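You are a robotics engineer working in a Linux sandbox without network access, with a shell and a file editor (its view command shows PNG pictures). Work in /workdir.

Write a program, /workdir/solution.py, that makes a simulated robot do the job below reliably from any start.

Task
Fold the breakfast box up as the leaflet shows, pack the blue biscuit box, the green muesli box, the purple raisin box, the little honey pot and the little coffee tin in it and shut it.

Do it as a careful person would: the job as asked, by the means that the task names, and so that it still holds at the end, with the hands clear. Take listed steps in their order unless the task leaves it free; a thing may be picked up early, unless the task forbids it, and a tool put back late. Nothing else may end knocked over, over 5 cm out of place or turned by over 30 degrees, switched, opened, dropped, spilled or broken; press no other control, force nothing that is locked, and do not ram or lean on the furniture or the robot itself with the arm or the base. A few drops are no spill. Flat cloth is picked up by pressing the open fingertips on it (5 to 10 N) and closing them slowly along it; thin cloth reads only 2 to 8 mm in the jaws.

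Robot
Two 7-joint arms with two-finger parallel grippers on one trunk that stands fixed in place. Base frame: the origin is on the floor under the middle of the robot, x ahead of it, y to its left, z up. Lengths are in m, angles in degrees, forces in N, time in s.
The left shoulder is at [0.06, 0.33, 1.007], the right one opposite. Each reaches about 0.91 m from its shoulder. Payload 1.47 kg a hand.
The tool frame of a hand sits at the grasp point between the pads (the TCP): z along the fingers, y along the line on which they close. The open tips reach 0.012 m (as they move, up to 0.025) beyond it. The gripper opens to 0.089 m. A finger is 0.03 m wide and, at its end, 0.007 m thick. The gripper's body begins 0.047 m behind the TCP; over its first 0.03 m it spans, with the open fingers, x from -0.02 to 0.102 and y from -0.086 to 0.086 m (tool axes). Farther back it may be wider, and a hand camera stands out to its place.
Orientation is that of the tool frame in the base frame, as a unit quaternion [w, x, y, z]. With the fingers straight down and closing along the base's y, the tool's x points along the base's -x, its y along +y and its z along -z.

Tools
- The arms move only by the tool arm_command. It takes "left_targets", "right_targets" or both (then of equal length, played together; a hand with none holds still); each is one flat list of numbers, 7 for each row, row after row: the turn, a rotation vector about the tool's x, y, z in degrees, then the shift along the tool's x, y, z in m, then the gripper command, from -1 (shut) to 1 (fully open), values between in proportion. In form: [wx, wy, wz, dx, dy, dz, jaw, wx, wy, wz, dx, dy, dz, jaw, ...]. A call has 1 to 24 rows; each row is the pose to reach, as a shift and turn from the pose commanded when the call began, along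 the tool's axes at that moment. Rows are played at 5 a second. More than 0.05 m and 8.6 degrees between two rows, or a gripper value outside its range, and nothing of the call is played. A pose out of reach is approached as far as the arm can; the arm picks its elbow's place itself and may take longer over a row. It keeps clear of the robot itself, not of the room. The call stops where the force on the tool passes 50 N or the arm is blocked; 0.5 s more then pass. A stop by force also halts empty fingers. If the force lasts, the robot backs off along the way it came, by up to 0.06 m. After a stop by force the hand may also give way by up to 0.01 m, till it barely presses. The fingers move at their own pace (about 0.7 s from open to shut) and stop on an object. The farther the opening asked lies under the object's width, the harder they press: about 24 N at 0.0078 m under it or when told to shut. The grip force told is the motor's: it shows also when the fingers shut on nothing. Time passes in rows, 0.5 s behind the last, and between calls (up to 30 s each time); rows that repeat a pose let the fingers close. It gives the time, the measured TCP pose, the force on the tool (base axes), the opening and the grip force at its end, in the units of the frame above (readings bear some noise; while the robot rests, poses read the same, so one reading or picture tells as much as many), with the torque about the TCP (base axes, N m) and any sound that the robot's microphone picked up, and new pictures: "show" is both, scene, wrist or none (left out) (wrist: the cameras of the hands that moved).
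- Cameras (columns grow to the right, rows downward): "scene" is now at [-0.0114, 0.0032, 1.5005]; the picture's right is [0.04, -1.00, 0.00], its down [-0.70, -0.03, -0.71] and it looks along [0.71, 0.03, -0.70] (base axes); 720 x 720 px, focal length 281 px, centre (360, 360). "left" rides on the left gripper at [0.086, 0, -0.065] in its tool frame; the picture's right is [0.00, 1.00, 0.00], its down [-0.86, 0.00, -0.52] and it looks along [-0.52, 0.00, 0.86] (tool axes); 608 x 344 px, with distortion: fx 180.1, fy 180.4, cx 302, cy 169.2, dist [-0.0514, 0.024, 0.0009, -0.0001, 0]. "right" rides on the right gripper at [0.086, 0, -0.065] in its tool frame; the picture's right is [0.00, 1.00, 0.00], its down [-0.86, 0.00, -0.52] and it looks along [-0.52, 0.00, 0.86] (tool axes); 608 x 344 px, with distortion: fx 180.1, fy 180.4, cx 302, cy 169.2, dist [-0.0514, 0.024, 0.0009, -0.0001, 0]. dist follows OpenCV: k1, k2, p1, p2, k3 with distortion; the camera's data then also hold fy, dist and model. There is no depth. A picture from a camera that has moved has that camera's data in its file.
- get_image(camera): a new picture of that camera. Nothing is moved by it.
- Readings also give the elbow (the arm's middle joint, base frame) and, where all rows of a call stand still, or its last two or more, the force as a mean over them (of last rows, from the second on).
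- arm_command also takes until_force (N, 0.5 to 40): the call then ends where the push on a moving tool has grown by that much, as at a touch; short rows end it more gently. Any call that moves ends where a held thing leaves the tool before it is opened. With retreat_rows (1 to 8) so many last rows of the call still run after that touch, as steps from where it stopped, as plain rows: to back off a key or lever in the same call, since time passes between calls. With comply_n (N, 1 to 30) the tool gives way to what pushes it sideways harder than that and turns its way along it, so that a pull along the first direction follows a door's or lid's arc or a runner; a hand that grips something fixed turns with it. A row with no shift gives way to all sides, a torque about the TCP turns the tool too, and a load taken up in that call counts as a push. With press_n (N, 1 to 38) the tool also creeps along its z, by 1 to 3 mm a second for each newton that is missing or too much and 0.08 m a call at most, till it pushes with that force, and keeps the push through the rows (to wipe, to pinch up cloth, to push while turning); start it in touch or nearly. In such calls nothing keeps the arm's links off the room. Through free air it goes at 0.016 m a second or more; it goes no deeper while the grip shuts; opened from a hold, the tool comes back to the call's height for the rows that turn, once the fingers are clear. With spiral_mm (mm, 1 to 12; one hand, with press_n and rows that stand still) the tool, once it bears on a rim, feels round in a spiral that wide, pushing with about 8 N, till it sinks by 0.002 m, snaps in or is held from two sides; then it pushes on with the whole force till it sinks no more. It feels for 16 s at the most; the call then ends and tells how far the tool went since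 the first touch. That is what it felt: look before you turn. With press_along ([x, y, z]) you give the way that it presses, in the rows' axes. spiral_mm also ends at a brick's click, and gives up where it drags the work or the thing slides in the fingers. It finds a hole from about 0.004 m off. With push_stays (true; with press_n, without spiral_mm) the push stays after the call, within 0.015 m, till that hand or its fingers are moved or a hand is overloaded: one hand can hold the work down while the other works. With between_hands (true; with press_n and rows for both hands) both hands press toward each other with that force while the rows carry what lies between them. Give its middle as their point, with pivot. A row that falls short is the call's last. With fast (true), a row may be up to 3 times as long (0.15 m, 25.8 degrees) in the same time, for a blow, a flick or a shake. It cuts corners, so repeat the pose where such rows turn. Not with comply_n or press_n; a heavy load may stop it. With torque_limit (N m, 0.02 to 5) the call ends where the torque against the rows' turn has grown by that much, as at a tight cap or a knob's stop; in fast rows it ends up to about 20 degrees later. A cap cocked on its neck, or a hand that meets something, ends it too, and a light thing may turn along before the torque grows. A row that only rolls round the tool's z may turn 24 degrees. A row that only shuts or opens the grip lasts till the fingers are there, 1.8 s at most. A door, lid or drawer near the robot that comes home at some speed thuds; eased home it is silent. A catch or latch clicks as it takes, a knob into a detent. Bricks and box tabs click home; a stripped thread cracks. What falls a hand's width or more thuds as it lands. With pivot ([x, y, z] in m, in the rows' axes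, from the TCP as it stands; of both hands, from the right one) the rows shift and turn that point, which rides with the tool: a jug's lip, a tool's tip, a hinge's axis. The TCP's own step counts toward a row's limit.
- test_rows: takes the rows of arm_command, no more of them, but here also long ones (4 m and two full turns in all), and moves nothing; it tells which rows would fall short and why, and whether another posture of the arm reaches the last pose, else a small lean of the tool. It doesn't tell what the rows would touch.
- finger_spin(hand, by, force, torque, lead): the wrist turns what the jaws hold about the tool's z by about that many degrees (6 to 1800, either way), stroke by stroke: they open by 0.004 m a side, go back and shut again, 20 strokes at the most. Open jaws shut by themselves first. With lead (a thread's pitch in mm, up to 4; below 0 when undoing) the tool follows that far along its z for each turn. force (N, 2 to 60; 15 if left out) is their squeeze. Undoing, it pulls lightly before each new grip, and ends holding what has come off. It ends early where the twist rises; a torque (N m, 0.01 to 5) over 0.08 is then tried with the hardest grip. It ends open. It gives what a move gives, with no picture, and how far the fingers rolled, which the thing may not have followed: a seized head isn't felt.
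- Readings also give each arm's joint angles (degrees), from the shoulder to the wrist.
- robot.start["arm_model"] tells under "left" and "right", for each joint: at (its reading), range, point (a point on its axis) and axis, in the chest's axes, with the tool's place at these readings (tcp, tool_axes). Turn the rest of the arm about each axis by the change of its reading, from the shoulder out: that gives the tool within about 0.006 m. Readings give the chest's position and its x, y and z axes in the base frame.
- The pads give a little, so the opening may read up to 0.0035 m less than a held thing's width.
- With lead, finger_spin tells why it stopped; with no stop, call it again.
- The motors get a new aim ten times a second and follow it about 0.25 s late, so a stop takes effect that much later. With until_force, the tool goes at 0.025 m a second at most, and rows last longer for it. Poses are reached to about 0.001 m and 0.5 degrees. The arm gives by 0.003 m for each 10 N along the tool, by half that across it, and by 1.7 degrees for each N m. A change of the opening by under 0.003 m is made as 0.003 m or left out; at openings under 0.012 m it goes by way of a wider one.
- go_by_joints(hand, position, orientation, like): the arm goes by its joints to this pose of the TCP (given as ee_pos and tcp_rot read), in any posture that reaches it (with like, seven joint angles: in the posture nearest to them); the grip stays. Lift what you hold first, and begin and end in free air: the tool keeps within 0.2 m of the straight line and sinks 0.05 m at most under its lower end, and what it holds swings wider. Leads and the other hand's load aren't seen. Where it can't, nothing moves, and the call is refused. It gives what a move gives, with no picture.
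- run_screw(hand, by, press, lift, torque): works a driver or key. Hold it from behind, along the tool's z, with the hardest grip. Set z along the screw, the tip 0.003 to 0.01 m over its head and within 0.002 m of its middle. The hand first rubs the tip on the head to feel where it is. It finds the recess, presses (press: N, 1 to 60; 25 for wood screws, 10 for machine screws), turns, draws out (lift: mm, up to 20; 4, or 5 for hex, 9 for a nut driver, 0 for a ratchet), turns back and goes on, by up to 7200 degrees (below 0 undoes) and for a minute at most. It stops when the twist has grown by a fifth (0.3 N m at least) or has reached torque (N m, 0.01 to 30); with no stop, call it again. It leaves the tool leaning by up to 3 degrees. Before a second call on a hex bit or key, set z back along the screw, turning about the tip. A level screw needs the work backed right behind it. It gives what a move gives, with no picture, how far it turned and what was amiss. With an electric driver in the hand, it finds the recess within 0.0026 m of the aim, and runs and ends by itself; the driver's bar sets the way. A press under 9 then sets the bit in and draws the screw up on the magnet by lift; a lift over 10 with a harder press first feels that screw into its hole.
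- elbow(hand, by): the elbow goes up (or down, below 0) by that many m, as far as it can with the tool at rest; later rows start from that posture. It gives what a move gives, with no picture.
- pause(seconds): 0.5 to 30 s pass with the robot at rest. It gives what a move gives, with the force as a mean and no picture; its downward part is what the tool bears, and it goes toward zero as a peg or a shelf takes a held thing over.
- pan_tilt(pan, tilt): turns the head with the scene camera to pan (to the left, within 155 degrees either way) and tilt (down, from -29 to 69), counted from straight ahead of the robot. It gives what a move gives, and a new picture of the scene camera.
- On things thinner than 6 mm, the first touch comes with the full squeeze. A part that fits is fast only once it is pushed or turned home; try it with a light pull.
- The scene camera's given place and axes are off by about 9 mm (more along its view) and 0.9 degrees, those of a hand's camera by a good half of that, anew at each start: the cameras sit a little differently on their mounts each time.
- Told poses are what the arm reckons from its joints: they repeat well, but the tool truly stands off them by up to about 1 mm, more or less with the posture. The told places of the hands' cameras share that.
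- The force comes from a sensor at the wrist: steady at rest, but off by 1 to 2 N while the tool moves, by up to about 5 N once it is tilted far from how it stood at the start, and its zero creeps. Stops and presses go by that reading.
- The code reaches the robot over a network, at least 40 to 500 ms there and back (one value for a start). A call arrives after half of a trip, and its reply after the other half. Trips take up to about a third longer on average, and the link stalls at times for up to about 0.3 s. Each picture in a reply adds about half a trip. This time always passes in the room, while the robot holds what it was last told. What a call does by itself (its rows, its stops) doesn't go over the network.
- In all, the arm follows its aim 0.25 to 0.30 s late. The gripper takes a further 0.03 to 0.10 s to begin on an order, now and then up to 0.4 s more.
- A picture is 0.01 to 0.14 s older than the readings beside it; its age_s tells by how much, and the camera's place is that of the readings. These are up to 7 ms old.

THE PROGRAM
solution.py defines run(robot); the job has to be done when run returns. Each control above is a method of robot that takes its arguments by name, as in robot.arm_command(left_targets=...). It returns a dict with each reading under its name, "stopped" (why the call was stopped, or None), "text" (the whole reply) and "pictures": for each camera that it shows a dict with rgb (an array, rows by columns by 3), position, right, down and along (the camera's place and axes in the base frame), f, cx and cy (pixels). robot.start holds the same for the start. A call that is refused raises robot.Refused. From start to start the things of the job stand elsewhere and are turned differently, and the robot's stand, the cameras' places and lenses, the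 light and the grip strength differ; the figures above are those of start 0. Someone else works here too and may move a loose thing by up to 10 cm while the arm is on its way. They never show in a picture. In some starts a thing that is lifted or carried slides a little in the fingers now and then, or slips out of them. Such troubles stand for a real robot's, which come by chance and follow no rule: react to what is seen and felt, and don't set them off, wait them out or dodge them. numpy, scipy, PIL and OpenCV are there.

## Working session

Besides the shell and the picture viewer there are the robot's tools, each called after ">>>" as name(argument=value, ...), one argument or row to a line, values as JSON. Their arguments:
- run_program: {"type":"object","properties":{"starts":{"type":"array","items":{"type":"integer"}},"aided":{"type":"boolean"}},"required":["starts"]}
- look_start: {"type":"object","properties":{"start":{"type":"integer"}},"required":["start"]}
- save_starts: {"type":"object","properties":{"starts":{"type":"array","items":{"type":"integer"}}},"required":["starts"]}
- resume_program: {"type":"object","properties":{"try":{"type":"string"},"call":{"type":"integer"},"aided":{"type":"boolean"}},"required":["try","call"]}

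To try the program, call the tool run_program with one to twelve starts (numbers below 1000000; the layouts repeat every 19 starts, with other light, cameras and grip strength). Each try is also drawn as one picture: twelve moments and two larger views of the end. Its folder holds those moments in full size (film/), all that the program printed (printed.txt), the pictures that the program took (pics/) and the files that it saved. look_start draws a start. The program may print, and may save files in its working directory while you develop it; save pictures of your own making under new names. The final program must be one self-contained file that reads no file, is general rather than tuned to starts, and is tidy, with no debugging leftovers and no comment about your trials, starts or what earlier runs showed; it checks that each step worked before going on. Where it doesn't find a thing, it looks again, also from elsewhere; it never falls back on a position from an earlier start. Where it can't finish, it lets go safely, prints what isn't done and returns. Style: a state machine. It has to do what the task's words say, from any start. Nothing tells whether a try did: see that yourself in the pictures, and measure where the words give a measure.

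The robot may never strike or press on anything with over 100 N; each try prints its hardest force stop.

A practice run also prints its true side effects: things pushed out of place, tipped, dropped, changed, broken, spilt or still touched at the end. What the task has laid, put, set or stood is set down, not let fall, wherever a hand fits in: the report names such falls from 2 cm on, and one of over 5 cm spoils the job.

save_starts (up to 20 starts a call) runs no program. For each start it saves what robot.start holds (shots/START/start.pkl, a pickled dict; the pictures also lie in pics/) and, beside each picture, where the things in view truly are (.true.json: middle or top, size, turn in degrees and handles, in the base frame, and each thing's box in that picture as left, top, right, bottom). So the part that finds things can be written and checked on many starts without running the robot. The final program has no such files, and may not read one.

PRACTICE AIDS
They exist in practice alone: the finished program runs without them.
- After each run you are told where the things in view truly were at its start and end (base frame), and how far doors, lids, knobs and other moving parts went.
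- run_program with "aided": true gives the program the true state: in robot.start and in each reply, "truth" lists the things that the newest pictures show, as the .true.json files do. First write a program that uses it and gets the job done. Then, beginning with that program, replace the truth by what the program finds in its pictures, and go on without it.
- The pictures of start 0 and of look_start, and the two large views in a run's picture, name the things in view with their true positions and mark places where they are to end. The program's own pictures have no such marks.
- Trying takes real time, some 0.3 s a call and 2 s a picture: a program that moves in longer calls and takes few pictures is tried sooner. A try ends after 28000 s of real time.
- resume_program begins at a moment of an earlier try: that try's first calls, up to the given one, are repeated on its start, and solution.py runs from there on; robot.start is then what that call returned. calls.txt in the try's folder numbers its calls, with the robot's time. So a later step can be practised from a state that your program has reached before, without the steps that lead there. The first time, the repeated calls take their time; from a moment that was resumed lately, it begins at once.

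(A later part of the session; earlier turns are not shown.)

```bash
cd /workdir; cat src/c_plans.py
```

```text
# ---------------------------------------------------------------- plans
#
# A plan is a list of moves. It is only geometry, so it can be weighed before anything moves.

CARRY_HEIGHT = 0.028

Move = namedtuple('Move', 'kind paths step wait grip force', defaults=(0.04, 0.0, None, None))


def travel(hand, pose):
    """Through free air, over everything on the table."""
    return Move('travel', {hand: [pose]})


def feel(hand, pose):
    """Slowly, where nothing should be in the way."""
    return Move('feel', {hand: [pose]})


def stroke(hand, poses, step=0.04, wait=0.0, grip=None):
    """Along the poses; then `wait` seconds pass, and the fingers must hold something `grip` thick."""
    return Move('stroke', {hand: list(poses)}, step, wait, grip)


    return Move('together', {'left': left, 'right': right}, 0.01)


def bear(hand, poses, force, step=0.003):
    """Along the poses, pressing down with this force."""
    return Move('bear', {hand: list(poses)}, step, force=force)


def press(hand, box, spot, axes, force):
    """The moves that hold the card down with the shut fingertips, and those that let it go."""
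    z = CARD + FINGER_HALF_WIDTH * abs(axes[2, 0]) + FINGER_END * abs(axes[2, 1])
    touch, near, above = (box.pose([*spot, z + rise], axes) for rise in (0.0, 0.005, 0.07))
    return ([travel(hand, above), feel(hand, near), bear(hand, [touch], force)],
            [stroke(hand, [near], 0.004), stroke(hand, [above])])


Wall = namedtuple('Wall', 'spot along thickness')
FRONT_WALL = Wall((0.0, -0.063), 0, 0.0096)


def side_wall(sign, y=0.0):
    return Wall((sign * HALF_LENGTH, y), 90, CARD)


def pinch(hand, box, wall, camera, z):
    """The moves that take a standing wall between the fingers; they end with the fingertips at height z."""
    axes = attitude(wall.along + 90 - 90 * camera)
    lean = 0.004 * np.sign(wall.spot[0])
    x, y = wall.spot
    return [travel(hand, box.pose([x + lean, y, 0.075], axes, 0.04)),
            feel(hand, box.pose([x + lean, y, z + 0.003], axes, 0.04)),
            stroke(hand, [box.pose([x, y, z + 0.001], axes, 0.02)] * 2 + [box.pose([x, y, z], axes)] * 4,
                   grip=wall.thickness)]


def let_go(hand, pose):
    """Opens the fingers from a pinch at `pose` and lifts them over the walls."""
    opened = pose._replace(width=0.034)
    return [stroke(hand, [opened] * 3 + [shifted(opened, 0.07 * UP)], 0.03)]


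def steering_plan(hand, box, wall, camera, frames, z):
    """Slides and turns the box through the frames by one of its walls."""
    take = pinch(hand, box, wall, camera, z)
    axes = box.axes.T @ take[-1].paths[hand][-1].axes
    path = [frame.pose([*wall.spot, z + 0.002], axes) for frame in frames] + [frames[-1].pose([*wall.spot, z], axes)]
    return take + [stroke(hand, path, 0.012, grip=wall.thickness)] + let_go(hand, path[-1])


def dragging_plan(hand, box, spot, camera, shift):
    """Slides the flat blank along under the spread fingertips."""
    axes = attitude(camera)
    touch, near, above = (box.pose([*spot, CARD + rise], axes, OPEN) for rise in (0.0, 0.005, 0.07))
    return [travel(hand, above), feel(hand, near), bear(hand, [touch, shifted(touch, shift)], 9, 0.002),
            stroke(hand, [shifted(near, shift)], 0.004), stroke(hand, [shifted(above, shift)])]


class Lifter:
    """The two spread fingertips at a panel's free edge. Places are (outward from the crease, height)."""

    def __init__(self, hand, box, crease, outward, length, width, camera=1):
        self.hand, self.box, self.length, self.width, self.camera = hand, box, length, width, camera
        self.crease, self.outward = np.array([*crease, 0.0]), heading(outward)

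    def pose(self, first, second=None):
        aside = np.cross(UP, self.outward) * (self.width + 0.007) / 2
        one, other = (self.crease + self.outward * out + UP * z + aside * sign
                      for sign, (out, z) in ((1, first), (-1, second or first)))
        y = unit(one - other)
        x = unit(np.cross(y, UP))
        axes = np.column_stack([x * self.camera, -y * self.camera, -np.cross(x, y)])
        return self.box.pose((one + other) / 2 + FINGER_HALF_WIDTH * x, axes, self.width)

    def stroke(self, places, step, wait=0.0):
        return stroke(self.hand, [self.pose(place) for place in places], step, wait)

    def catch(self, bite):
        """One fingertip presses on the edge and rubs it up; the other one then gets under it."""
        end = self.length
        above, near, down = (self.pose((end + 0.006, z), (end + 0.014, z + 0.0005)) for z in (0.07, 0.006, 0.0))
        steps = [((end - bite, 0.0), (end, 0.0005)), ((end - bite, 0.006), (end, 0.0005)),
                 ((end, 0.006), (end - bite, 0.0005)), ((end, 0.003), (end - bite, 0.003))]
        return [travel(self.hand, above), feel(self.hand, near),
                bear(self.hand, [down] + [self.pose(*step) for step in steps], 2.2)]

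    def at_edge(self, angle, bite):
        bite = np.interp(angle, [20, 45], [bite, 0.002])
        under = np.interp(angle, [10, 60, 90], [0.005, 0.006, 0.012])
        return (self.length - bite) * cosd(angle), (self.length - 0.3 * bite) * sind(angle) - under

    def lift(self, start, goal, bite):
        """Raises the panel by its edge from the angle `start` to `goal`."""
        lowest = np.degrees(0.009 / self.length)
        if start < lowest + 4:
            moves = self.catch(bite)
        else:
            out, z = self.at_edge(max(lowest, min(start, goal) - 12), bite)
            moves = [travel(self.hand, self.pose((out + bite + 0.012, z + 0.07))),
                     feel(self.hand, self.pose((out + bite + 0.012, z)))]
        angles = np.linspace(max(lowest, min(start, goal) - 12), goal, 20)
        return moves + [self.stroke([self.at_edge(angle, bite) for angle in angles], 0.012)]

    def on_face(self, angles):
        radius = self.length - 0.012
        return [(radius * cosd(angle) + CARD / 2 * sind(angle), radius * sind(angle) + CARD / 2 * (1 - cosd(angle)))
                for angle in angles]

    def fold(self, start, goal, bite):
        """Raises the panel and bends it on to `goal`, where it is held so that the crease sets."""
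        moves = self.lift(start, 90, bite)
        if goal > 95:
            moves.append(self.stroke(self.on_face(np.linspace(95, goal, 10)), 0.01, wait=8))
        return moves + [self.stroke(self.on_face(np.linspace(goal, 90, 5)) + [(0.03, 0.04), (0.035, 0.08)], 0.02)]


def side_plan(box, angles, sign, worker, camera, holding):
    """Folds a side up while the other hand holds the base down with the attitude `holding`."""
    hold, release = press(OTHER[worker], box, (-sign * 0.03, 0.0), holding, 17)
    lifter = Lifter(worker, box, (sign * HALF_LENGTH, 0.0), 90 - 90 * sign, 0.0505, OPEN, camera)
    return hold + lifter.fold(angles[SIDE_NAME[sign] + ' side'], 140, 0.007) + release


def ear_plan(box, end, ears):
    """Sweeps ears in at the front (end -1) or the back (1); `ears` gives each side's angle and how far to bend it."""
    worker = 'left' if end > 0 else 'right'
    axes = attitude(90 * end)

    def behind(sign, angle, z=0.016):
        gap = CARD / 2 + FINGER_HALF_WIDTH * abs(sind(angle)) + 0.013 * abs(cosd(angle))
        return box.pose([sign * (HALF_LENGTH - 0.04 * sind(angle) + gap * cosd(angle)),
                         end * (EAR_HINGE + 0.04 * cosd(angle) + gap * sind(angle)), z], axes)

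    moves, release = press(OTHER[worker], box, (0.0, -end * 0.105), attitude(-90 * end, 15, -90 * end), 17)
    for sign, (start, goal) in ears.items():
        start = min(start, 90) - 32
        moves += [travel(worker, behind(sign, start, 0.075)), feel(worker, behind(sign, start)),
                  stroke(worker, [behind(sign, angle) for angle in np.linspace(start, goal, 20)], 0.012, wait=5),
                  stroke(worker, [behind(sign, angle) for angle in np.linspace(goal, 70, 6)]
                         + [behind(sign, 70, 0.075)])]
    return moves + release


def front_plan(box, angles):
    """Raises the front wall, rolls the inner wall over the ears and presses its tabs home."""
    wall = side_wall(-1, 0.028)
    moves = pinch('left', box, wall, 1, 0.006)
    pinched = moves[-1].paths['left'][-1]
    moves.append(stroke('left', [pressing('left', box.pose([*wall.spot, CARD], attitude(90)), 10)], 0.004))

    lifter = Lifter('right', box, (0.0, -HALF_DEPTH), -90, 0.1045, 0.045)
    moves += lifter.lift(angles['front wall'], 80, 0.007)
    moves += [lifter.stroke([(0.01, 0.09), (0.0, 0.09), (-0.01, 0.088), (-0.02, 0.082), (-0.03, 0.074),
                             (-0.038, 0.064), (-0.04, 0.056), (-0.04, 0.048)], 0.004, wait=3),
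              lifter.stroke([(-0.034, 0.08), (0.0, 0.11), (0.05, 0.12)], 0.006)]

    def astride(inner, z, width):
        """The fingers on both sides of the wall, the inner one's face at y = `inner`."""
        return box.pose([0.02, inner - width / 2, z], attitude(0), width)

    moves += [travel('right', astride(-0.13, 0.12, 0.04)),
              stroke('right', [astride(-0.125, 0.08, 0.04), astride(-0.045, 0.08, 0.04)], 0.01),
              stroke('right', [astride(-0.033, 0.065, 0.04)]
                     + [astride(inner, z, inner + 0.069) for inner, z in (
                         (-0.030, 0.054), (-0.030, 0.046), (-0.031, 0.038), (-0.034, 0.030), (-0.039, 0.024),
                         (-0.043, 0.02), (-0.042, 0.014), (-0.042, 0.007))], 0.003),
              stroke('right', [astride(inner, 0.007, width) for inner, width in (
                  (-0.045, 0.02), (-0.050, 0.012), (-0.055, 0.006), (-0.06, 0.0), (-0.063, 0.0)) for _ in range(4)],
                  wait=6),
              stroke('right', [astride(-0.063, 0.014, 0.0)] * 4, 0.002, wait=3, grip=FRONT_WALL.thickness),
              stroke('right', [astride(-0.048, 0.014, 0.03)] * 3 + [astride(-0.048, 0.08, 0.03)], 0.03)]
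    return moves + locking_plan(box) + [stroke('left', [pinched], 0.004)] + let_go('left', pinched)


def locking_plan(box, x=0.03):
    """Presses on the front wall's top, so that the inner wall's tabs go into their slots."""
    above, near, pressed = (box.pose([x, -0.0605, z], attitude(0)) for z in (0.085, 0.058, 0.038))
    return [travel('right', above), stroke('right', [near], 0.01), stroke('right', [pressed], 0.002, wait=1),
            stroke('right', [near], 0.005), stroke('right', [above])]


def lid_edge_plan(box, angles, name, goal):
    """Creases the flap or a wing while the right hand holds the lid down."""
    crease, outward, length, width, spot, holding = {
        'flap': ((0.0, 0.2395), 90, 0.0415, OPEN, (0.0, 0.17), attitude(0, 22, -90)),
        'right wing': ((0.0965, 0.195), 0, 0.0425, 0.03, (-0.01, 0.17), attitude(150, 22, -90)),
        'left wing': ((-0.0965, 0.195), 180, 0.0425, 0.03, (0.02, 0.17), attitude(0, 25, -90))}[name]
    hold, release = press('right', box, spot, holding, 20)
    return hold + Lifter('left', box, crease, outward, length, width).fold(angles[name], goal, 0.006) + release


BACK_CREASE = np.array([0.0, HALF_DEPTH, CARD / 2])
LID_CREASE = np.array([0.0, HALF_DEPTH, 0.0513])
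LID_DEPTH = 0.123


def on_panel(crease, radius, angle, off=0.0):
    """A point `off` outside a panel that rises from a crease along x at this angle to the table."""
    return crease + [0.0, radius * cosd(angle) + off * sind(angle), radius * sind(angle) - off * cosd(angle)]


def back_plan(box):
    """Tips the box by its front wall to get the left hand under the lid, which then raises the back wall."""
    moves = pinch('right', box, FRONT_WALL, 1, 0.008)
    pinched = moves[-1].paths['right'][-1]
    foot = box.world([0.0, -0.068, 0.0])
    tips = [turn(angle * box.axes[:, 0]) for angle in np.linspace(0, 9, 6)]
    tipped = [Pose(foot + tip @ (pinched.tcp - foot), tip @ pinched.axes, 0.0) for tip in tips]
    axes = attitude(0, 55, 90)

    def under(angles):
        return [box.pose(on_panel(BACK_CREASE, np.interp(angle, [60, 90], [0.152, 0.11]), angle, 0.007), axes)
                for angle in angles]

    return moves + [travel('left', box.pose([0.0, 0.31, 0.09], axes)),
                    stroke('right', tipped, grip=FRONT_WALL.thickness),
                    feel('left', box.pose([0.0, 0.29, 0.02], axes)),
                    stroke('left', [box.pose([0.0, 0.222, 0.02], axes)], 0.015), stroke('right', tipped[::-1]),
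                    stroke('left', under(np.linspace(12, 97, 14)), 0.015, wait=5),
                    stroke('left', under(np.linspace(97, 38, 9)) + [box.pose([0.0, 0.26, 0.08], axes)], 0.02),
                    *let_go('right', pinched)]


HORN_WIDTH = 0.036
HORN_INSIDE = -0.029


def shutting_plan(box, angles):
    """The left hand brings the lid over; the right one holds the box and then steers the flap in."""
    def pusher(gap, back_wall=None):
        """The open left hand, with one finger on the lid, open by `gap` degrees, and one behind the back wall.

        With `back_wall` the wall has only come up to that angle yet.
        """
        lean = np.interp(gap, [0, 35, 60], [15, 45, 55])
        off = CARD / 2 + 0.003 * abs(sind(lean - gap))
        radius = ((OPEN + 0.003) * cosd(lean) + off * sind(gap) - 0.0019) / cosd(gap) if gap < 38 else 0.078
        finger = on_panel(LID_CREASE, radius, 180 - gap, off)
        if back_wall is not None:
            slope = back_wall + 90 - gap
            finger = on_panel(on_panel(BACK_CREASE, 0.05, back_wall), np.interp(slope, [60, 90], [0.102, 0.078]),
                              slope, 0.003)
        width = min(OPEN, (finger[2] - 0.025) / sind(lean))
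        return box.pose(finger - (width / 2 + 0.003) * np.array([0, -cosd(lean), sind(lean)]),
                        attitude(0, lean, 90), width)

    def horn(y, z):
        """The right hand, low and a little open, with its upper fingertip at (y, z).

        The lower fingertip comes to rest against the front wall, which keeps the upper one well inside it.
        """
        return box.pose([0, y, z] - (HORN_WIDTH / 2 + FINGER_END) * np.array([0, cosd(62), sind(62)]),
                        attitude(0, 62, -90), HORN_WIDTH)

    def on_flap(gap, fold):
        return horn(*on_panel(on_panel(LID_CREASE, LID_DEPTH, 180 - gap), 0.033, 180 - gap + fold, CARD / 2)[1:])

    def on_wall(*places):
        return [box.pose([0, y, z], attitude(0, 55, -90), 0.008) for y, z in places]

    def folding(gap):
        return [stroke('right', [horn(-0.1, 0.15), on_flap(gap, 25)]),
                stroke('right', [on_flap(gap, fold) for fold in np.linspace(25, 92, 8)], 0.01)]

    if angles['back wall'] + angles['lid'] > 145:
        moves = [travel('left', shifted(pusher(27), 0.03 * (box.axes[:, 1] + UP))), stroke('left', [pusher(27)], 0.005),
                 travel('right', horn(-0.12, 0.15)), *folding(27)]
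    else:
        start, wide, lowering = angles['back wall'] - 10, max(40, 90 - angles['lid']), np.linspace(40, 27, 10)
        moves = [travel('right', *on_wall((-0.075, 0.075))), stroke('right', on_wall((-0.068, 0.0525)), 0.01),
                 stroke('right', on_wall((-0.065, 0.049), (-0.065, 0.040)), 0.003),
                 travel('left', shifted(pusher(wide, start), 0.06 * box.axes[:, 1])),
                 stroke('left', [pusher(wide, angle) for angle in np.linspace(start, 90, 10)], 0.02),
                 stroke('left', [pusher(gap) for gap in np.linspace(wide, 40, 14)], 0.01),
                 stroke('right', on_wall((-0.07, 0.054), (-0.1, 0.075)), 0.005), *folding(40),
                 together([pusher(gap) for gap in lowering], [on_flap(gap, 92) for gap in lowering])]
    tucking = np.linspace(27, 15, 13)
    return moves + [stroke('right', [horn(-0.055, 0.073), horn(HORN_INSIDE, 0.073)], 0.003),
                    together([pusher(gap) for gap in tucking],
                             [horn(HORN_INSIDE, np.interp(gap, [18, 27], [0.064, 0.073])) for gap in tucking]),
                    stroke('right', [horn(-0.06, 0.064)], 0.004), stroke('right', [horn(-0.1, 0.08)], 0.02),
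                    stroke('left', [pusher(gap) for gap in np.linspace(15, 0, 10)], 0.005, wait=8),
                    stroke('left', [shifted(pusher(0), rise * UP) for rise in (0.005, 0.02, 0.08)], 0.01)]


def grip_width(thing, axes):
    return thing.length if abs(axes[0, 1]) > 0.7 else thing.width


def gripping(thing, place, axes, play=-0.005):
    """The pose that grips a thing with the attitude `axes` in its frame, with `play` at each finger."""
    width = grip_width(thing, axes)
    pose = place.pose([0.0, 0.0, 0.008 + 0.006 * np.hypot(*axes[:2, 2])], axes, width)
    return pose._replace(width=min(width + 2 * play, OPEN))


def taking_plan(hand, thing, place, axes):
    """Its first pose shows the thing to the hand's camera."""
    around = gripping(thing, place, axes, 0.0095)
    return [travel(hand, shifted(around, -0.09 * around.axes[:, 2])), feel(hand, around),
            stroke(hand, [gripping(thing, place, axes)] * 4, grip=grip_width(thing, axes))]


def carrying_plan(hand, thing, place, axes, way, goal):
    """Takes a thing, carries it low over the table and through the frames `way`, and sets it down at `goal`."""
    stops = [gripping(thing, frame, axes) for frame in (place.moved(dz=CARRY_HEIGHT), *way)]
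    path = [pose for start, end in zip(stops, stops[1:]) for pose in (*swing_through(hand, start, end), end)]
    return taking_plan(hand, thing, place, axes) + [
        stroke(hand, stops[:1] * 2 + path, 0.025, grip=grip_width(thing, axes)),
        Move('set down', {hand: [gripping(thing, goal, axes, 0.003)]})]


def looking_pose(box, spot, camera, height):
    """A pose from which the hand's camera looks down on a spot in the box frame."""
    return box.pose([*spot, height] - 0.045 * heading(camera), attitude(camera, 12, camera + 180), OPEN)


def hand_balls(hand, pose):
    """The hand and forearm as balls: x, y, z and radius."""
    finger, knuckle, tip = pose.width / 2 + 0.006, 0.02 + 0.42 * pose.width, tip_length(pose.width)
    balls = np.array([ball for side in (-1, 1) for ball in (
        (0, side * finger, tip - 0.014, 0.015), (0, side * finger, tip - 0.035, 0.015),
        (0, side * knuckle, -0.06, 0.026), (0.075, side * 0.02, -0.075, 0.03))]
        + [(0, 0, z, 0.048) for z in (-0.1, -0.15, -0.2, -0.265)])
    balls[:, :3] = pose.tcp + balls[:, :3] @ pose.axes.T
    wrist = balls[-1, :3]
    toward_elbow = unit(unit(shoulder(hand) - wrist) + 0.4 * UP)
    return np.vstack([balls, *[(*(wrist + toward_elbow * length), 0.05) for length in (0.08, 0.16, 0.24)]])


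def gap_between(balls, others):
    return (cdist(balls[:, :3], others[:, :3]) - balls[:, 3:] - others[:, 3]).min()


def box_balls(box, angles):
    """The edges of all panels as small balls."""
    rims = box.world(np.vstack([PANELS[name].rim @ axes.T + shift for name, (axes, shift) in fold_up(angles).items()]))
    return np.column_stack([rims, np.full(len(rims), CARD / 2)])


def thing_balls(thing, place):
    """The thing as a row of balls as wide as it is."""
    half = (thing.length - thing.width) / 2
    radius = thing.width * (0.5 if thing.round else 0.62)
    return np.array([(*place.world([x, 0, thing.height / 2]), radius) for x in (-half, 0, half)])
```

```bash
cd /workdir; cat src/d_job.py
```

```text
# ---------------------------------------------------------------- weighing plans

AMPLE = 0.012


def key_poses(poses, every=5):
    return poses[:-1:every] + poses[-1:]


def room_of(plan, table, needed=-np.inf):
    """The least margin, in m, that a plan leaves to the arms' limits, anything tall and the table's edge."""
    room = np.inf
    for move in plan:
        for hand, poses in move.paths.items():
            poses = key_poses(poses)
            room = min(room, comfort(hand, poses))
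            for pose in poses:
                if room < needed:
                    return room
                balls = hand_balls(hand, pose)
                room = min(room, table.clearance(balls[:-3]) - 0.005)
                if tip_of(pose)[2] < table.height + 0.003:
                    room = min(room, balls[[0, 4], 0].min() - table.front + 0.008)
    return room


def best_plan(plans, room):
    """The first plan with ample room, or else the one with the most, if it has any."""
    most, best = 0.0, None
    for plan in plans:
        margin = room(plan, most)
        if margin >= AMPLE:
            return plan
        if margin >= most:
            most, best = margin, plan
    return best


def swept_by(plan):
    """The balls that the hands fill while they carry out a plan."""
    return np.vstack([hand_balls(hand, pose)[:8] for move in plan for hand, poses in move.paths.items()
                      for pose in key_poses(poses, 2)])


def lies_at(thing, place, goal, distance):
    return (np.linalg.norm((place.origin - goal.origin)[:2]) < distance
            and (thing.round or abs(wrap(place.yaw - goal.yaw, 180)) < 12))


def frames_between(start, goal, swing, lead):
    """Frames from `start` to `goal`; with `lead` above 0 the slide comes before the turn, below 0 after it."""
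    shift = goal.origin - start.origin
    count = int(4 + (1 + abs(lead)) * max(abs(swing) / 4, np.linalg.norm(shift) / 0.012))

    def timed(share, early):
        return np.clip(share * (1 + abs(lead)) - max(0, -early), 0, 1)

    return [start.moved(*(shift * timed(share, lead))[:2], swing * timed(share, -lead))
            for share in np.linspace(0, 1, count)]


# ---------------------------------------------------------------- the job

HEAD_TILT = 52
USUAL_TABLE_HEIGHT = 0.74
SIDE_UP = 68
OVER_WALL = 0.068
PAD_GIVE = 0.0003


class Job:
    """What is known of the table, the box and the things, and the means to look at them and move them."""

    def __init__(self, robot):
        self.robot = robot
        self.arms = Arms(robot)
        self.cameras = {name: Camera(name) for name in ('scene', *SIDEWAYS)}
        self.table = None
        self.box = None
        self.angles = dict(FLAT)
        self.expected = {}
        self.places = {}
        self.packed = set()
        self.locked = False
        self.seen = False
        self.tries = Counter()

    def count(self, task, most):
        self.tries[task] += 1
        if self.tries[task] > most:
            raise GiveUp(f'no headway with the {task}')

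    # ---- looking

    def picture(self, camera):
        return View(self.cameras[camera], self.robot.get_image(camera=camera)['pictures'][camera])

    def level(self):
        """A fingertip height that clears the box."""
        corners = np.vstack(panel_corners(self.angles) + panel_corners({**self.angles, **self.expected}))
        return self.table.height + max(0.075, corners[:, 2].max() + 0.035)

    def go_home(self, but=None):
        for hand in sorted(SIDEWAYS, key=lambda hand: -tip_of(self.arms.aim[hand])[2]):
            if hand != but and np.linalg.norm(self.arms.aim[hand].tcp - Arms.home(hand).tcp) > 0.02:
                self.arms.travel(hand, Arms.home(hand), self.level() + 0.03)

    def head_views(self):
        """Pictures of the table with the hands out of the way: straight ahead first, then from aside."""
        self.go_home()
        yield self.picture('scene')
        for pan in (25, -25):
            self.arms.note(self.robot.pan_tilt(pan=pan, tilt=HEAD_TILT))
            view = self.picture('scene')
            self.arms.note(self.robot.pan_tilt(pan=0, tilt=HEAD_TILT))
            yield view

    def find_box(self):
        grid = Grid((0.2, -0.75), (1.1, 0.75), 0.005)
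        for view in self.head_views():
            for angles in ({**self.angles, **self.expected}, self.angles):
                box = search_box(view, grid, self.table.height, angles, self.box)
                if box:
                    self.box, _ = fit_box([view], box, angles)
                    return view
        raise Trouble('the box is nowhere to be seen')

    def looking_height(self):
        return max(0.21, self.level() - self.table.height + 0.02)

    def view_of_box(self, hand, camera, height):
        """A picture from above the box, or as near to that as the hand gets."""
        middle = self.box.world([0.0, 0.04, 0.0])
        inward = unit((shoulder(hand) - middle) * [1, 1, 0]) @ self.box.axes
        plans = ([travel(hand, looking_pose(self.box, ([0.0, 0.04, 0.0] + inward * back)[:2], camera, height))]
                 for back in np.arange(0, 0.3, 0.02))
        plan = best_plan(plans, self.room)
        if not plan:
            return None
        self.arms.travel(hand, plan[0].paths[hand][0], self.level() + 0.03)
        return self.picture(hand)

    def look_at_box(self):
        """Finds the box's frame and the angles of the creases that were worked on last."""
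        height = self.looking_height()
        sprung = ['back wall'] if self.locked else ['right side', 'left side']
        sprung += ['lid', 'flap'] if self.angles['lid'] else []
        likely = {**{name: self.angles[name] for name in sprung}, **self.expected}
        for _ in range(3):
            hand, camera = max(product(SIDEWAYS, (0, 180)), key=lambda choice: self.room(
                [travel(choice[0], looking_pose(self.box, (0.0, 0.04), choice[1], height))]))
            self.go_home(but=hand)
            view = self.view_of_box(hand, camera, height)
            if view:
                box, _ = max((fit_box([view], self.box, {**self.angles, **change}) for change in (likely, {})),
                             key=lambda fit: fit[1])
                angles = fit_angles(view, box, self.angles, likely)
                box, share = fit_box([view], box, angles, spans=(0.005, 0.003))
                if share > 0.55:
                    self.box, self.angles, self.expected = box, angles, {}
                    return view
            self.find_box()
        raise Trouble('the box does not look as it should')

    def searching_views(self):
        """Pictures from the head, then from each hand over the box and over its half of the table."""
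        yield from self.head_views()
        for hand, camera in product(SIDEWAYS, (0, 180) if self.locked else ()):
            self.go_home(but=hand)
            if view := self.view_of_box(hand, camera, self.looking_height()):
                yield view
        for hand, y in product(SIDEWAYS, (0.42, 0.15)):
            spots = (Frame(x, y * SIDEWAYS[hand], self.table.height, 0.0) for x in (0.58, 0.5, 0.42))
            plan = best_plan(([travel(hand, looking_pose(spot, (0.0, 0.0), 0, 0.26))] for spot in spots), self.room)
            if plan:
                self.go_home(but=hand)
                self.arms.travel(hand, plan[0].paths[hand][0], self.level() + 0.03)
                yield self.picture(hand)

    def spot(self, view, thing, grid, floor, allowed=True):
        """Looks for a thing away from the places of the others."""
        for other, place in self.places.items():
            if other != thing:
                allowed = allowed & (np.linalg.norm(grid.points(floor) - place.origin, axis=-1) > 0.03)
        return find_thing(view, thing, grid, floor, allowed)

    def unplaced(self):
        return [thing for thing in THINGS if thing not in self.places]

    def look_into_box(self, view, things):
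        grid = Grid(self.box.origin - 0.16, self.box.origin + 0.16, 0.001)
        inside = (np.abs(self.box.local(grid.points(0))[..., :2]) < (0.09, 0.05)).all(axis=-1)
        for thing in things:
            if place := self.spot(view, thing, grid, self.table.height + CARD, inside):
                self.places[thing] = place
                self.packed.add(thing)

    def look_over_table(self, view, known):
        """A place that is known stays as it is while the picture agrees with it or the box hides it."""
        grid = Grid((0.28, -0.7), (1.0, 0.7), 0.002)
        points = grid.points(self.table.height)
        allowed = (points[..., 0] > self.table.front - 0.01) & (Table.grid.look_up(self.table.free, points) > 0.012)
        if self.locked:
            allowed &= (np.abs(self.box.local(points)[..., :2]) > (0.11, 0.075)).any(axis=-1)
        for thing in self.unplaced():
            place, old = self.spot(view, thing, grid, self.table.height, allowed), known.get(thing)
            if old and (lies_at(thing, place, old, 0.012) if place else self.box_hides(view, thing, old)):
                place = old
            if place:
                self.places[thing] = place
                self.packed.discard(thing)

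    def box_hides(self, view, thing, place):
        points = self.box.local(thing_balls(thing, place)[:, :3])
        return (first_hit(fold_up(self.angles), self.box.local(view.eye()), points) < 1).any()

    def look_for_things(self, from_above):
        """Sees which things lie in the box and where the others are."""
        loose = {thing: place for thing, place in self.places.items() if thing not in self.packed}
        self.places = {}
        if self.locked:
            self.look_into_box(from_above, [thing for thing in THINGS if thing not in loose])
        views = self.searching_views()
        while self.unplaced() and (view := next(views, None)):
            if self.locked and view.camera.on_hand:
                self.look_into_box(view, self.unplaced())
            self.look_over_table(view, loose)

    def look_closely(self, hand, thing):
        """Corrects a thing's place from where the hand is, or else from higher up; tells whether it is there."""
        origin, pose = self.places[thing].origin, self.arms.aim[hand]
        grid = Grid(origin - 0.12, origin + 0.12, 0.0008)
        place = self.spot(self.picture(hand), thing, grid, origin[2])
        if not place:
            self.arms.move(hand, [shifted(pose, 0.08 * UP + 0.04 * unit(shoulder(hand) - pose.tcp))] * 3)
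            place = self.spot(self.picture(hand), thing, grid, origin[2])
        if place:
            self.places[thing] = place
        return bool(place)

    def look(self):
        if not self.seen:
            view = self.look_at_box()
            if self.angles['back wall'] + self.angles['lid'] < 115:
                self.look_for_things(view)
            self.seen = True

    def is_shut(self):
        return self.angles['back wall'] > 78 and self.angles['lid'] > 80

    def feel_table(self):
        """The table's height, by a touch on the middle of the blank."""
        plans = ([travel(hand, self.box.pose([0.0, 0.0, 0.05], attitude(camera)))]
                 for hand, camera in product(SIDEWAYS, (0, 90, -90, 180)))
        plan = best_plan(plans, self.room)
        if not plan:
            raise Trouble('no hand gets at the blank')
        (hand, (above,)), = plan[0].paths.items()
        self.perform(plan)
        if not self.arms.feel(hand, shifted(above, -0.09 * UP), 3):
            raise Trouble('the table is not where it seemed to be')
        self.arms.bear(hand, [self.arms.aim[hand]], 8, 0.004)
        height = tip_of(self.arms.measured(hand)._replace(width=0.0))[2] - CARD + PAD_GIVE
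        self.arms.move(hand, [above], 0.02)
        return height

    # ---- moving

    def room(self, plan, needed=-np.inf):
        return room_of(plan, self.table, needed)

    def room_to_carry(self, thing, box, plan, needed=-np.inf):
        """The margin of a carrying plan, also to the box at `box` and, for the load, to the table's edge."""
        room = self.room(plan, needed)
        if room < needed:
            return room
        (hand, poses), = plan[3].paths.items()
        path = rows_through(poses[0], poses, 0.025)
        tips = np.array([tip_of(pose) for pose in path])
        walls = box_balls(box, self.angles)
        walls = walls[walls[:, 2] > self.table.height + 0.012]
        if not len(walls):
            return room
        balls = [hand_balls(hand, pose)[:-3] for pose in path]
        if thing in self.packed:
            return min(room, gap_between(np.vstack(balls), walls) + 0.008)
        low = tips[tips[:, 2] < self.table.height + CARRY_HEIGHT + 0.015]
        balls.append(np.column_stack([low, np.full(len(low), thing.length / 2 + 0.003)]))
        nearest = min(self.table.front + 0.015, tips[0, 0] - AMPLE)
        return min(room, gap_between(np.vstack(balls), walls), tips[:, 0].min() - nearest)

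    def perform(self, plan):
        self.seen = False
        arms = self.arms
        for move in plan:
            (hand, poses), *_ = move.paths.items()
            if move.kind == 'travel':
                near = np.linalg.norm((poses[0].tcp - arms.aim[hand].tcp)[:2]) < 0.03
                arms.travel(hand, poses[0], 0.0 if near else self.level())
            elif move.kind == 'feel':
                if arms.feel(hand, poses[0], 5):
                    raise Trouble(f'something is in the way of the {hand} hand')
            elif move.kind == 'bear':
                arms.bear(hand, poses, move.force, move.step)
            elif move.kind == 'together':
                arms.move_both(move.paths['left'], move.paths['right'], move.step)
            else:
                arms.move(hand, poses, move.step)
            if move.wait:
                arms.pause(move.wait)
            if move.grip and not move.grip - 0.0045 < arms.width(hand) < move.grip + 0.003:
                raise Trouble(f'the {hand} hand has not got hold')

    def set_down(self, hand, opened):
        """Lowers the load till it rests and lets it go, unless it comes to rest much too high."""
        arms = self.arms
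        arms.feel(hand, shifted(opened, -0.005 * UP)._replace(width=arms.aim[hand].width), 2.5)
        if arms.measured(hand).tcp[2] > opened.tcp[2] + 0.025:
            return False
        arms.carrying = None
        opened = arms.aim[hand]._replace(width=opened.width)
        arms.move(hand, [opened] * 3 + [shifted(opened, 0.08 * UP)], 0.02)
        return True

    def carry(self, thing, plan):
        """Carries out a carrying plan; where the thing cannot be set down, it is taken back."""
        (hand, (opened,)), = plan[4].paths.items()
        del self.places[thing]
        self.perform(plan[:3])
        self.arms.carrying = thing.name
        self.perform(plan[3:4])
        if not self.set_down(hand, opened):
            self.arms.move(hand, plan[3].paths[hand][::-1], 0.025)
            self.set_down(hand, plan[1].paths[hand][0])
            raise Trouble(f'something is in the way of the {thing.name}')

    def move_thing(self, thing, plans):
        """Looks at a thing from near by and carries it by the best of `plans(place)`; tells whether there was one."""
        looked_from = None
        for _ in range(4):
            place = self.places[thing]
            plan = best_plan(plans(place), lambda plan, needed: self.room_to_carry(thing, self.box, plan, needed))
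            if not plan:
                return looked_from is not None
            (hand, (pose,)), = plan[0].paths.items()
            if looked_from and looked_from[0] == hand and is_near(pose, looked_from[1], 0.012, 15):
                self.carry(thing, plan)
                return True
            self.count(thing.name, 30)
            self.go_home(but=hand)
            self.perform(plan[:1])
            looked_from = hand, pose
            if not self.look_closely(hand, thing):
                break
        del self.places[thing]
        raise Trouble(f'the {thing.name} is not where it was')

    def grips(self, thing, place, box=None, upright=False):
        """The hands and attitudes that can take a thing beside the others and the box, the plainest first."""
        others = [thing_balls(other, at) for other, at in self.places.items() if other != thing]
        others = np.vstack(others + ([box_balls(box, self.angles)] if box else []) + [np.zeros((1, 4))])
        cameras = range(0, 360, 30) if thing.round else (90, -90) if upright else (90, -90, 0, 180)
        hands = sorted(SIDEWAYS, key=lambda hand: np.linalg.norm(place.origin - shoulder(hand)))
        for hand, lean in product(hands, (0,) if upright else (0, 15, -15, 30, -30)):
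            for camera in sorted(cameras, key=lambda camera: abs(
                    roll(hand, gripping(thing, place, attitude(camera))) + 40)):
                axes = attitude(camera, lean, camera)
                plan = taking_plan(hand, thing, place, axes)
                if self.room(plan, 0) >= 0 and gap_between(swept_by(plan), others) > -0.005:
                    yield hand, camera, axes

    def park(self, thing, zone):
        """Puts a thing aside, out of `zone` and of the place where the box is worked on; tells whether it can."""
        station = self.station()
        later = np.array([(*station.world([x, y, 0]), 0.1) for x in (-0.14, 0, 0.14)
                          for y in np.arange(-0.16, 0.33, 0.06)]
                         + [(*self.box.toward(station, share).origin, 0.3) for share in (0, 0.5, 1)])
        others = np.array([at.origin for other, at in self.places.items() if other != thing]).reshape(-1, 3)
        bare = cv2.erode(self.table.bare.astype(np.uint8), disc(0.06 / Table.grid.cell))

        def plans(place):
            spots = [np.array([x, y, self.table.height]) for x in np.arange(0.36, 0.8, 0.03)
                     for y in np.arange(-0.54, 0.55, 0.03)]
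            spots = [spot for spot in spots if Table.grid.look_up(bare, spot)
                     and (np.linalg.norm(others - spot, axis=1) > 0.105).all()
                     and gap_between(np.array([[*spot, 0.045]]), zone) > 0.01]
            spots.sort(key=lambda spot: np.linalg.norm(spot - place.origin)
                       - 20 * min(0.0, gap_between(np.array([[*spot, 0.045]]), later)))
            grips = [grip for _, of_hand in groupby(self.grips(thing, place, self.box), key=lambda grip: grip[0])
                     for grip in islice(of_hand, 4)]
            for spot, (hand, _, axes), swing in product(spots[:80], grips, (0, 40, -40, 80, -80)):
                goal = Frame(*spot, place.yaw + swing)
                if any(self.room(taking_plan(hand, thing, goal, attitude(camera)), AMPLE) >= AMPLE
                       for camera in (90, -90)):
                    yield carrying_plan(hand, thing, place, axes, [goal.moved(dz=CARRY_HEIGHT)], goal)

        return self.move_thing(thing, plans)

    def clear(self, zone):
        """Parks a thing that lies in the zone; tells whether the zone was clear already."""
        for thing, place in self.places.items():
            if thing not in self.packed and gap_between(thing_balls(thing, place), zone) < 0.008:
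                if not self.park(thing, zone):
                    raise Trouble(f'there is no way to move the {thing.name}')
                return False
        return True

    def station(self):
        """The box's frame at which both hands get at it best: lengthwise ahead, with the lid to the left."""
        return Frame(max(0.49, self.table.front + 0.125), -0.1, self.table.height, 0.0)

    def swept_by_box(self, frames):
        outline = box_balls(Frame(0, 0, 0, 0), self.angles)[::3]
        return np.vstack([np.column_stack([frame.world(outline[:, :3]), outline[:, 3]]) for frame in frames])

    def leg(self, start, goal):
        """A plan that steers the box from `start` to `goal` by a wall that stands, and the frames on the way.

        A blank that is still flat is dragged a part of the way.
        """
        walls = [FRONT_WALL] if self.locked else []
        if self.angles['back wall'] < 20:
            walls += [side_wall(sign) for sign, side in SIDE_NAME.items() if self.angles[side + ' side'] > SIDE_UP]

        def steerings():
            nearest = wrap(goal.yaw - start.yaw)
            needed = min(0.015, self.table.clearance(self.swept_by_box([start])) - 0.002)
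            for swing, lead in product((nearest, nearest - 360 * np.sign(nearest)), (0, 1, -1)):
                frames = frames_between(start, goal, swing, lead)
                if abs(swing) < 240 and self.table.clearance(self.swept_by_box(frames[2:])) > needed:
                    for wall, hand, camera in product(walls, SIDEWAYS, (1, -1)):
                        yield steering_plan(hand, start, wall, camera, frames, 0.028), frames

        def drags():
            shift = goal.origin - start.origin
            shift *= 0.06 / max(0.06, np.linalg.norm(shift))
            for y, hand, camera in product((0.0, 0.1, 0.18, -0.1), SIDEWAYS, (0, 90, 180, -90)):
                yield (dragging_plan(hand, start, (0.0, y), camera, shift),
                       [start.moved(*(shift * share)[:2]) for share in (0, 0.5, 1)])

        return best_plan(steerings() if walls else drags(), lambda leg, needed: self.room(leg[0], needed))

    def first_of_two_legs(self, goal):
        """A leg to a frame halfway round, from which another one leads to `goal`."""
        nearest = wrap(goal.yaw - self.box.yaw)
        for swing, spot in product((nearest, nearest - 360 * np.sign(nearest)), (goal, self.box, self.station())):
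            halfway = Frame(*spot.origin, self.box.yaw + swing / 2)
            if abs(swing) > 20 and self.leg(halfway, goal) and (leg := self.leg(self.box, halfway)):
                return leg
        return None

    def bring_box(self, room_at, yaws, near):
        """Takes the box toward another frame, near `near`, with ample `room_at(frame)`; tells whether there is one."""
        x, y, z = self.station().origin
        goals = [Frame(x + dx, y + dy, z, yaw) for dx in (0, 0.02, -0.02, 0.04, 0.06, 0.08)
                 for dy in (0, 0.03, -0.03, 0.06, -0.06, 0.1, 0.14, 0.18) for yaw in yaws]
        goals = [goal for goal in goals
                 if np.linalg.norm(goal.origin - self.box.origin) > 0.01 or abs(wrap(goal.yaw - self.box.yaw)) > 7]
        goals.sort(key=lambda goal: np.linalg.norm(goal.origin - near.origin) + 0.001 * abs(wrap(goal.yaw - near.yaw)))

        @cache
        def margin(goal):
            clearance = self.table.clearance(box_balls(goal, self.angles)) - 0.01
            return (min(clearance, room_at(goal)) if clearance > 0 else clearance) - 0.004

        for leg_to in (lambda goal: self.leg(self.box, goal), self.first_of_two_legs):
            goal = best_plan(goals, lambda goal, needed: margin(goal) if margin(goal) < needed or leg_to(goal) else -1)
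            if goal:
                plan, frames = leg_to(goal)
                if self.clear(np.vstack([self.swept_by_box(frames), swept_by(plan)])):
                    self.count('moving of the box', 25)
                    self.box = frames[-1]
                    self.perform(plan)
                return True
        return False

    def work(self, task, plans, expected, yaws=(0,)):
        """Carries out one of `plans(box)`, which should leave the angles `expected`, or else makes room for it."""
        def room_at(box):
            plan = best_plan(plans(box), self.room)
            return self.room(plan) if plan else -1

        plan = np.abs(wrap(np.array(yaws) - self.box.yaw)).min() < 10 and best_plan(plans(self.box), self.room)
        if not plan:
            if not self.bring_box(room_at, yaws, self.station()):
                raise Trouble('there is no place where the hands get at the box')
        elif self.clear(np.vstack([swept_by(plan), box_balls(self.box, self.angles)])):
            self.count(task, 5)
            try:
                self.perform(plan)
            finally:
                self.expected = expected

    def recover(self):
        """Sets down what is held, lets go and takes both hands out of the way."""
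        arms = self.arms
        self.seen = False
        for hand in SIDEWAYS:
            arms.aim_at_measured(hand)
        for hand in sorted(SIDEWAYS, key=lambda hand: arms.aim[hand].axes[2, 2], reverse=True):
            if np.linalg.norm(arms.aim[hand].tcp - Arms.home(hand).tcp) < 0.02:
                continue
            loaded, arms.carrying = arms.carrying and arms.width(hand) > 0.025, None
            if loaded:
                arms.feel(hand, shifted(arms.aim[hand], UP * (self.table.height - tip_of(arms.aim[hand])[2])), 2.5)
            opened = arms.aim[hand]._replace(width=min(OPEN, arms.width(hand) + 0.012))
            arms.move(hand, [opened] * 3 + [shifted(opened, -0.07 * opened.axes[:, 2])], 0.015)
        if self.table:
            self.go_home()
```

```bash
cd /workdir; cat src/e_states.py; cat harness.py; cat stub.sh build.sh lg.sh
```

```text
# ---------------------------------------------------------------- the states
#
# Each state looks first and does one thing; it names the next state only once it sees its own work done.

def survey(job):
    """Finds the table and the blank, feels the table's height and sees how the cameras sit on their mounts."""
    for camera in job.cameras.values():
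        camera.mount = np.zeros(6)
    for hand in SIDEWAYS:
        job.arms.take_posture(hand)
    job.arms.note(job.robot.pan_tilt(pan=0, tilt=HEAD_TILT))
    job.table = Table(job.picture('scene'), USUAL_TABLE_HEIGHT)
    views = [job.find_box()]
    job.table = Table(views[0], job.feel_table())
    job.box = Frame(*job.box.origin[:2], job.table.height, job.box.yaw)
    for hand in SIDEWAYS:
        job.go_home(but=hand)
        away = bearing(job.box.origin - shoulder(hand)) - job.box.yaw
        views += filter(None, (job.view_of_box(hand, away + side, height)
                               for side, height in ((-90, 0.21), (0, 0.13), (90, 0.21))))
    box, _ = fit_box(views[1:], job.box, FLAT, (0.035, 0.02))
    views.append(next(job.head_views()))
    job.box, share = fit_box(views, box, FLAT, (0.03, 0.02, 0.012, 0.005, 0.003), list(job.cameras.values()))
    if share < 0.5:
        raise Trouble('the pictures of the blank do not agree')
    job.table = Table(views[-1], job.table.height)
    return sides


def sides(job):
    job.look()
    flat = [sign for sign, side in SIDE_NAME.items() if job.angles[side + ' side'] <= SIDE_UP]
    if not flat:
        return ears

    def plans(box, sign):
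        for worker, camera in product(SIDEWAYS, (1, -1)):
            holder = OTHER[worker]
            stroke_plan = side_plan(box, job.angles, sign, worker, camera, attitude(0))[3:-2]
            if job.room(stroke_plan, 0) < 0:
                continue
            working = np.vstack([hand_balls(worker, pose) for move in stroke_plan
                                 for pose in key_poses(move.paths[worker])])
            holdings = []
            for lean, toward, side in product((12, 24), range(0, 360, 30), (0, 90, -90)):
                holding = attitude(toward + side, lean, toward)
                pose = box.pose([-sign * 0.03, 0, CARD], holding)
                holdings.append((min(gap_between(hand_balls(holder, pose), working),
                                     job.room([travel(holder, pose)])), holding))
            room, holding = max(holdings, key=lambda option: option[0])
            if room > 0:
                yield side_plan(box, job.angles, sign, worker, camera, holding)

    sign = next((sign for sign in flat if best_plan(plans(job.box, sign), job.room)), flat[0])
    name = SIDE_NAME[sign] + ' side'
    yaws = [job.box.yaw] + ([0, -30, -60, -90, 30, 60, 90] if len(flat) == 1 else [])
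    job.work(name, lambda box: plans(box, sign), {name: 81}, yaws)
    return sides


def ears(job):
    job.look()
    for end, word, least, bend in ((-1, 'front', 72, 153), (1, 'back', 78, 162)):
        names = {sign: f'{side} {word} ear' for sign, side in SIDE_NAME.items()}
        short = {sign: (job.angles[name], bend + 3 * job.tries[word + ' ears'])
                 for sign, name in names.items() if job.angles[name] < least}
        if short:
            job.work(word + ' ears', lambda box: [ear_plan(box, end, short)],
                     {names[sign]: 86 for sign in short})
            return ears
    return front_wall


FRONT_LOCKED = dict.fromkeys(('right side', 'left side', 'front wall', 'wall top', 'inner wall',
                              'right front ear', 'left front ear'), 90.0)


def front_wall(job):
    job.look()
    if job.angles['front wall'] > 80 and job.angles['wall top'] + job.angles['inner wall'] > 140:
        if job.arms.clicks or job.tries['lock'] >= 2:
            job.locked = True
            job.angles.update(FRONT_LOCKED)
            return lid_edges
        job.work('lock', lambda box: [locking_plan(box, -0.03 if job.tries['lock'] else 0.03)], FRONT_LOCKED)
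        return front_wall
    job.work('front wall', lambda box: [front_plan(box, job.angles)], FRONT_LOCKED)
    return front_wall


def lid_edges(job):
    job.look()
    for name, least, bend, rest in (('flap', 22, 90, 45), ('right wing', 80, 153, 89), ('left wing', 80, 153, 89)):
        if job.angles[name] < least:
            bend += 4 * job.tries[name] if job.angles[name] > 60 else 0
            job.work(name, lambda box: [lid_edge_plan(box, job.angles, name, bend)], {name: rest})
            return lid_edges
    return back_wall


def back_wall(job):
    job.look()
    if job.angles['back wall'] > 33:
        return packing
    job.work('back wall', lambda box: [back_plan(box)], {'back wall': 44})
    return back_wall


def slot_of(thing, box):
    return Frame(*box.world([*thing.slot, CARD]), box.yaw)


def packing_plans(job, thing, place, box):
    """The ways to take a thing to its slot: in over the front wall or a side, or straight if it is in the box."""
    x, y = thing.slot
    for hand, camera, axes in job.grips(thing, place, box, upright=True):
        for swing in (0, 180) if thing in job.packed else (0,):
            def at(x, y, z):
                return Frame(*box.world([x, y, z]), box.yaw - 90 - camera + swing)

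            if comfort(hand, [gripping(thing, at(x, y, OVER_WALL), axes)]) < 0:
                continue
            ways = [[at(*entry, CARRY_HEIGHT), at(*entry, OVER_WALL), at(x, y, OVER_WALL)]
                    for entry in ((x, -0.125), (-0.18, -0.005), (0.18, -0.005))]
            ways.sort(key=lambda way: np.linalg.norm(way[0].origin - place.origin))
            for way in [[at(x, y, CARD + CARRY_HEIGHT)]] if thing in job.packed else ways:
                yield carrying_plan(hand, thing, place, axes, way, at(x, y, CARD))


def room_to_pack(job, things, box):
    """The least margin for packing these things into the box at the frame `box`."""
    least = np.inf
    for thing in things:
        room = partial(job.room_to_carry, thing, box)
        plan = best_plan(packing_plans(job, thing, job.places[thing], box), room)
        if not plan:
            return -1
        least = min(least, room(plan))
    return least


def bring_together(job, loose):
    """Moves the box or a thing, so that a hand can take a thing into the box."""
    awkward = [thing for thing in loose if not any(job.grips(thing, job.places[thing], upright=True))]
    for things in [] if awkward else [loose] + [[thing] for thing in loose]:
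        if job.bring_box(partial(room_to_pack, job, things), (-75, -60, -90), job.station().moved(0, 0.06, -70)):
            return
    thing = (awkward or loose)[0]
    balls = thing_balls(thing, job.places[thing])
    if not (job.park(thing, box_balls(job.box, job.angles)) or job.bring_box(
            lambda box: gap_between(balls, box_balls(box, job.angles)) - 0.08, (0, -75), job.station())):
        raise Trouble(f'there is no way to take the {thing.name} to the box')


def packing(job):
    job.look()
    loose = [thing for thing in THINGS if thing in job.places and thing not in job.packed]
    astray = [thing for thing in THINGS if thing in job.places and thing in job.packed
              and not lies_at(thing, job.places[thing], slot_of(thing, job.box), 0.011) and job.tries[thing.name] < 12]
    for thing in astray + loose:
        if job.move_thing(thing, lambda place: packing_plans(job, thing, place, job.box)):
            return packing
    if len(job.packed) == len(THINGS):
        return shutting
    if not loose:
        raise Trouble('not to be seen: ' + ', '.join(thing.name for thing in THINGS if thing not in job.packed))
    bring_together(job, loose)
    return packing


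def shutting(job):
    job.look()
    if job.is_shut():
        job.go_home()
        return None
    if len(job.packed) < len(THINGS):
        return packing
    job.work('lid', lambda box: [shutting_plan(box, job.angles)], {'back wall': 88, 'lid': 92, 'flap': 88})
    return shutting


STEPS = {'survey': 'finding the blank', 'sides': 'folding the sides up', 'ears': 'folding the ears in',
         'front_wall': 'locking the front wall', 'lid_edges': "creasing the lid's flap and wings",
         'back_wall': 'raising the back wall', 'packing': 'packing the things', 'shutting': 'shutting the lid'}
MOST_TROUBLES = 8


def run(robot):
    job, state = Job(robot), survey
    troubles = Counter()
    while state:
        try:
            state = state(job)
        except (Trouble, robot.Refused) as trouble:
            name = state.__name__
            print(f'Trouble in {STEPS[name]}: {trouble}')
            troubles[name] += 1
            with suppress(Trouble, robot.Refused):
                job.recover()
            if troubles[name] >= MOST_TROUBLES or isinstance(trouble, GiveUp):
                print('Not done: ' + ', '.join(list(STEPS.values())[list(STEPS).index(name):]) + '.')
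                return
    print('The box is folded, packed and shut.')
#!/bin/sh
./build.sh
cat > solution.py <<F
import sys; sys.path.insert(0,'/workdir/dev'); sys.dont_write_bytecode=True
import harness
def run(robot): harness.go(robot,$1)
F
#!/bin/sh
cat /workdir/src/*.py > /workdir/dev/main.py
#!/bin/sh
# compact summary of a run's log
grep -vE "^ *[0-9]+ " runs/$1/log.txt | awk '/^==/{printf "%s%s@%s ",(n++?"\n":""),$2,$4; next}{sub(/^ +/,""); printf "%s | ",$0} END{print ""}' | sed -E 's/box \[ ?([-0-9.]+) +([-0-9.]+) *\]/\1,\2/g; s/err \[ ?([-0-9.]+) +([-0-9.]+) *\]/e(\1,\2)/g'cat: harness.py: No such file or directory
```

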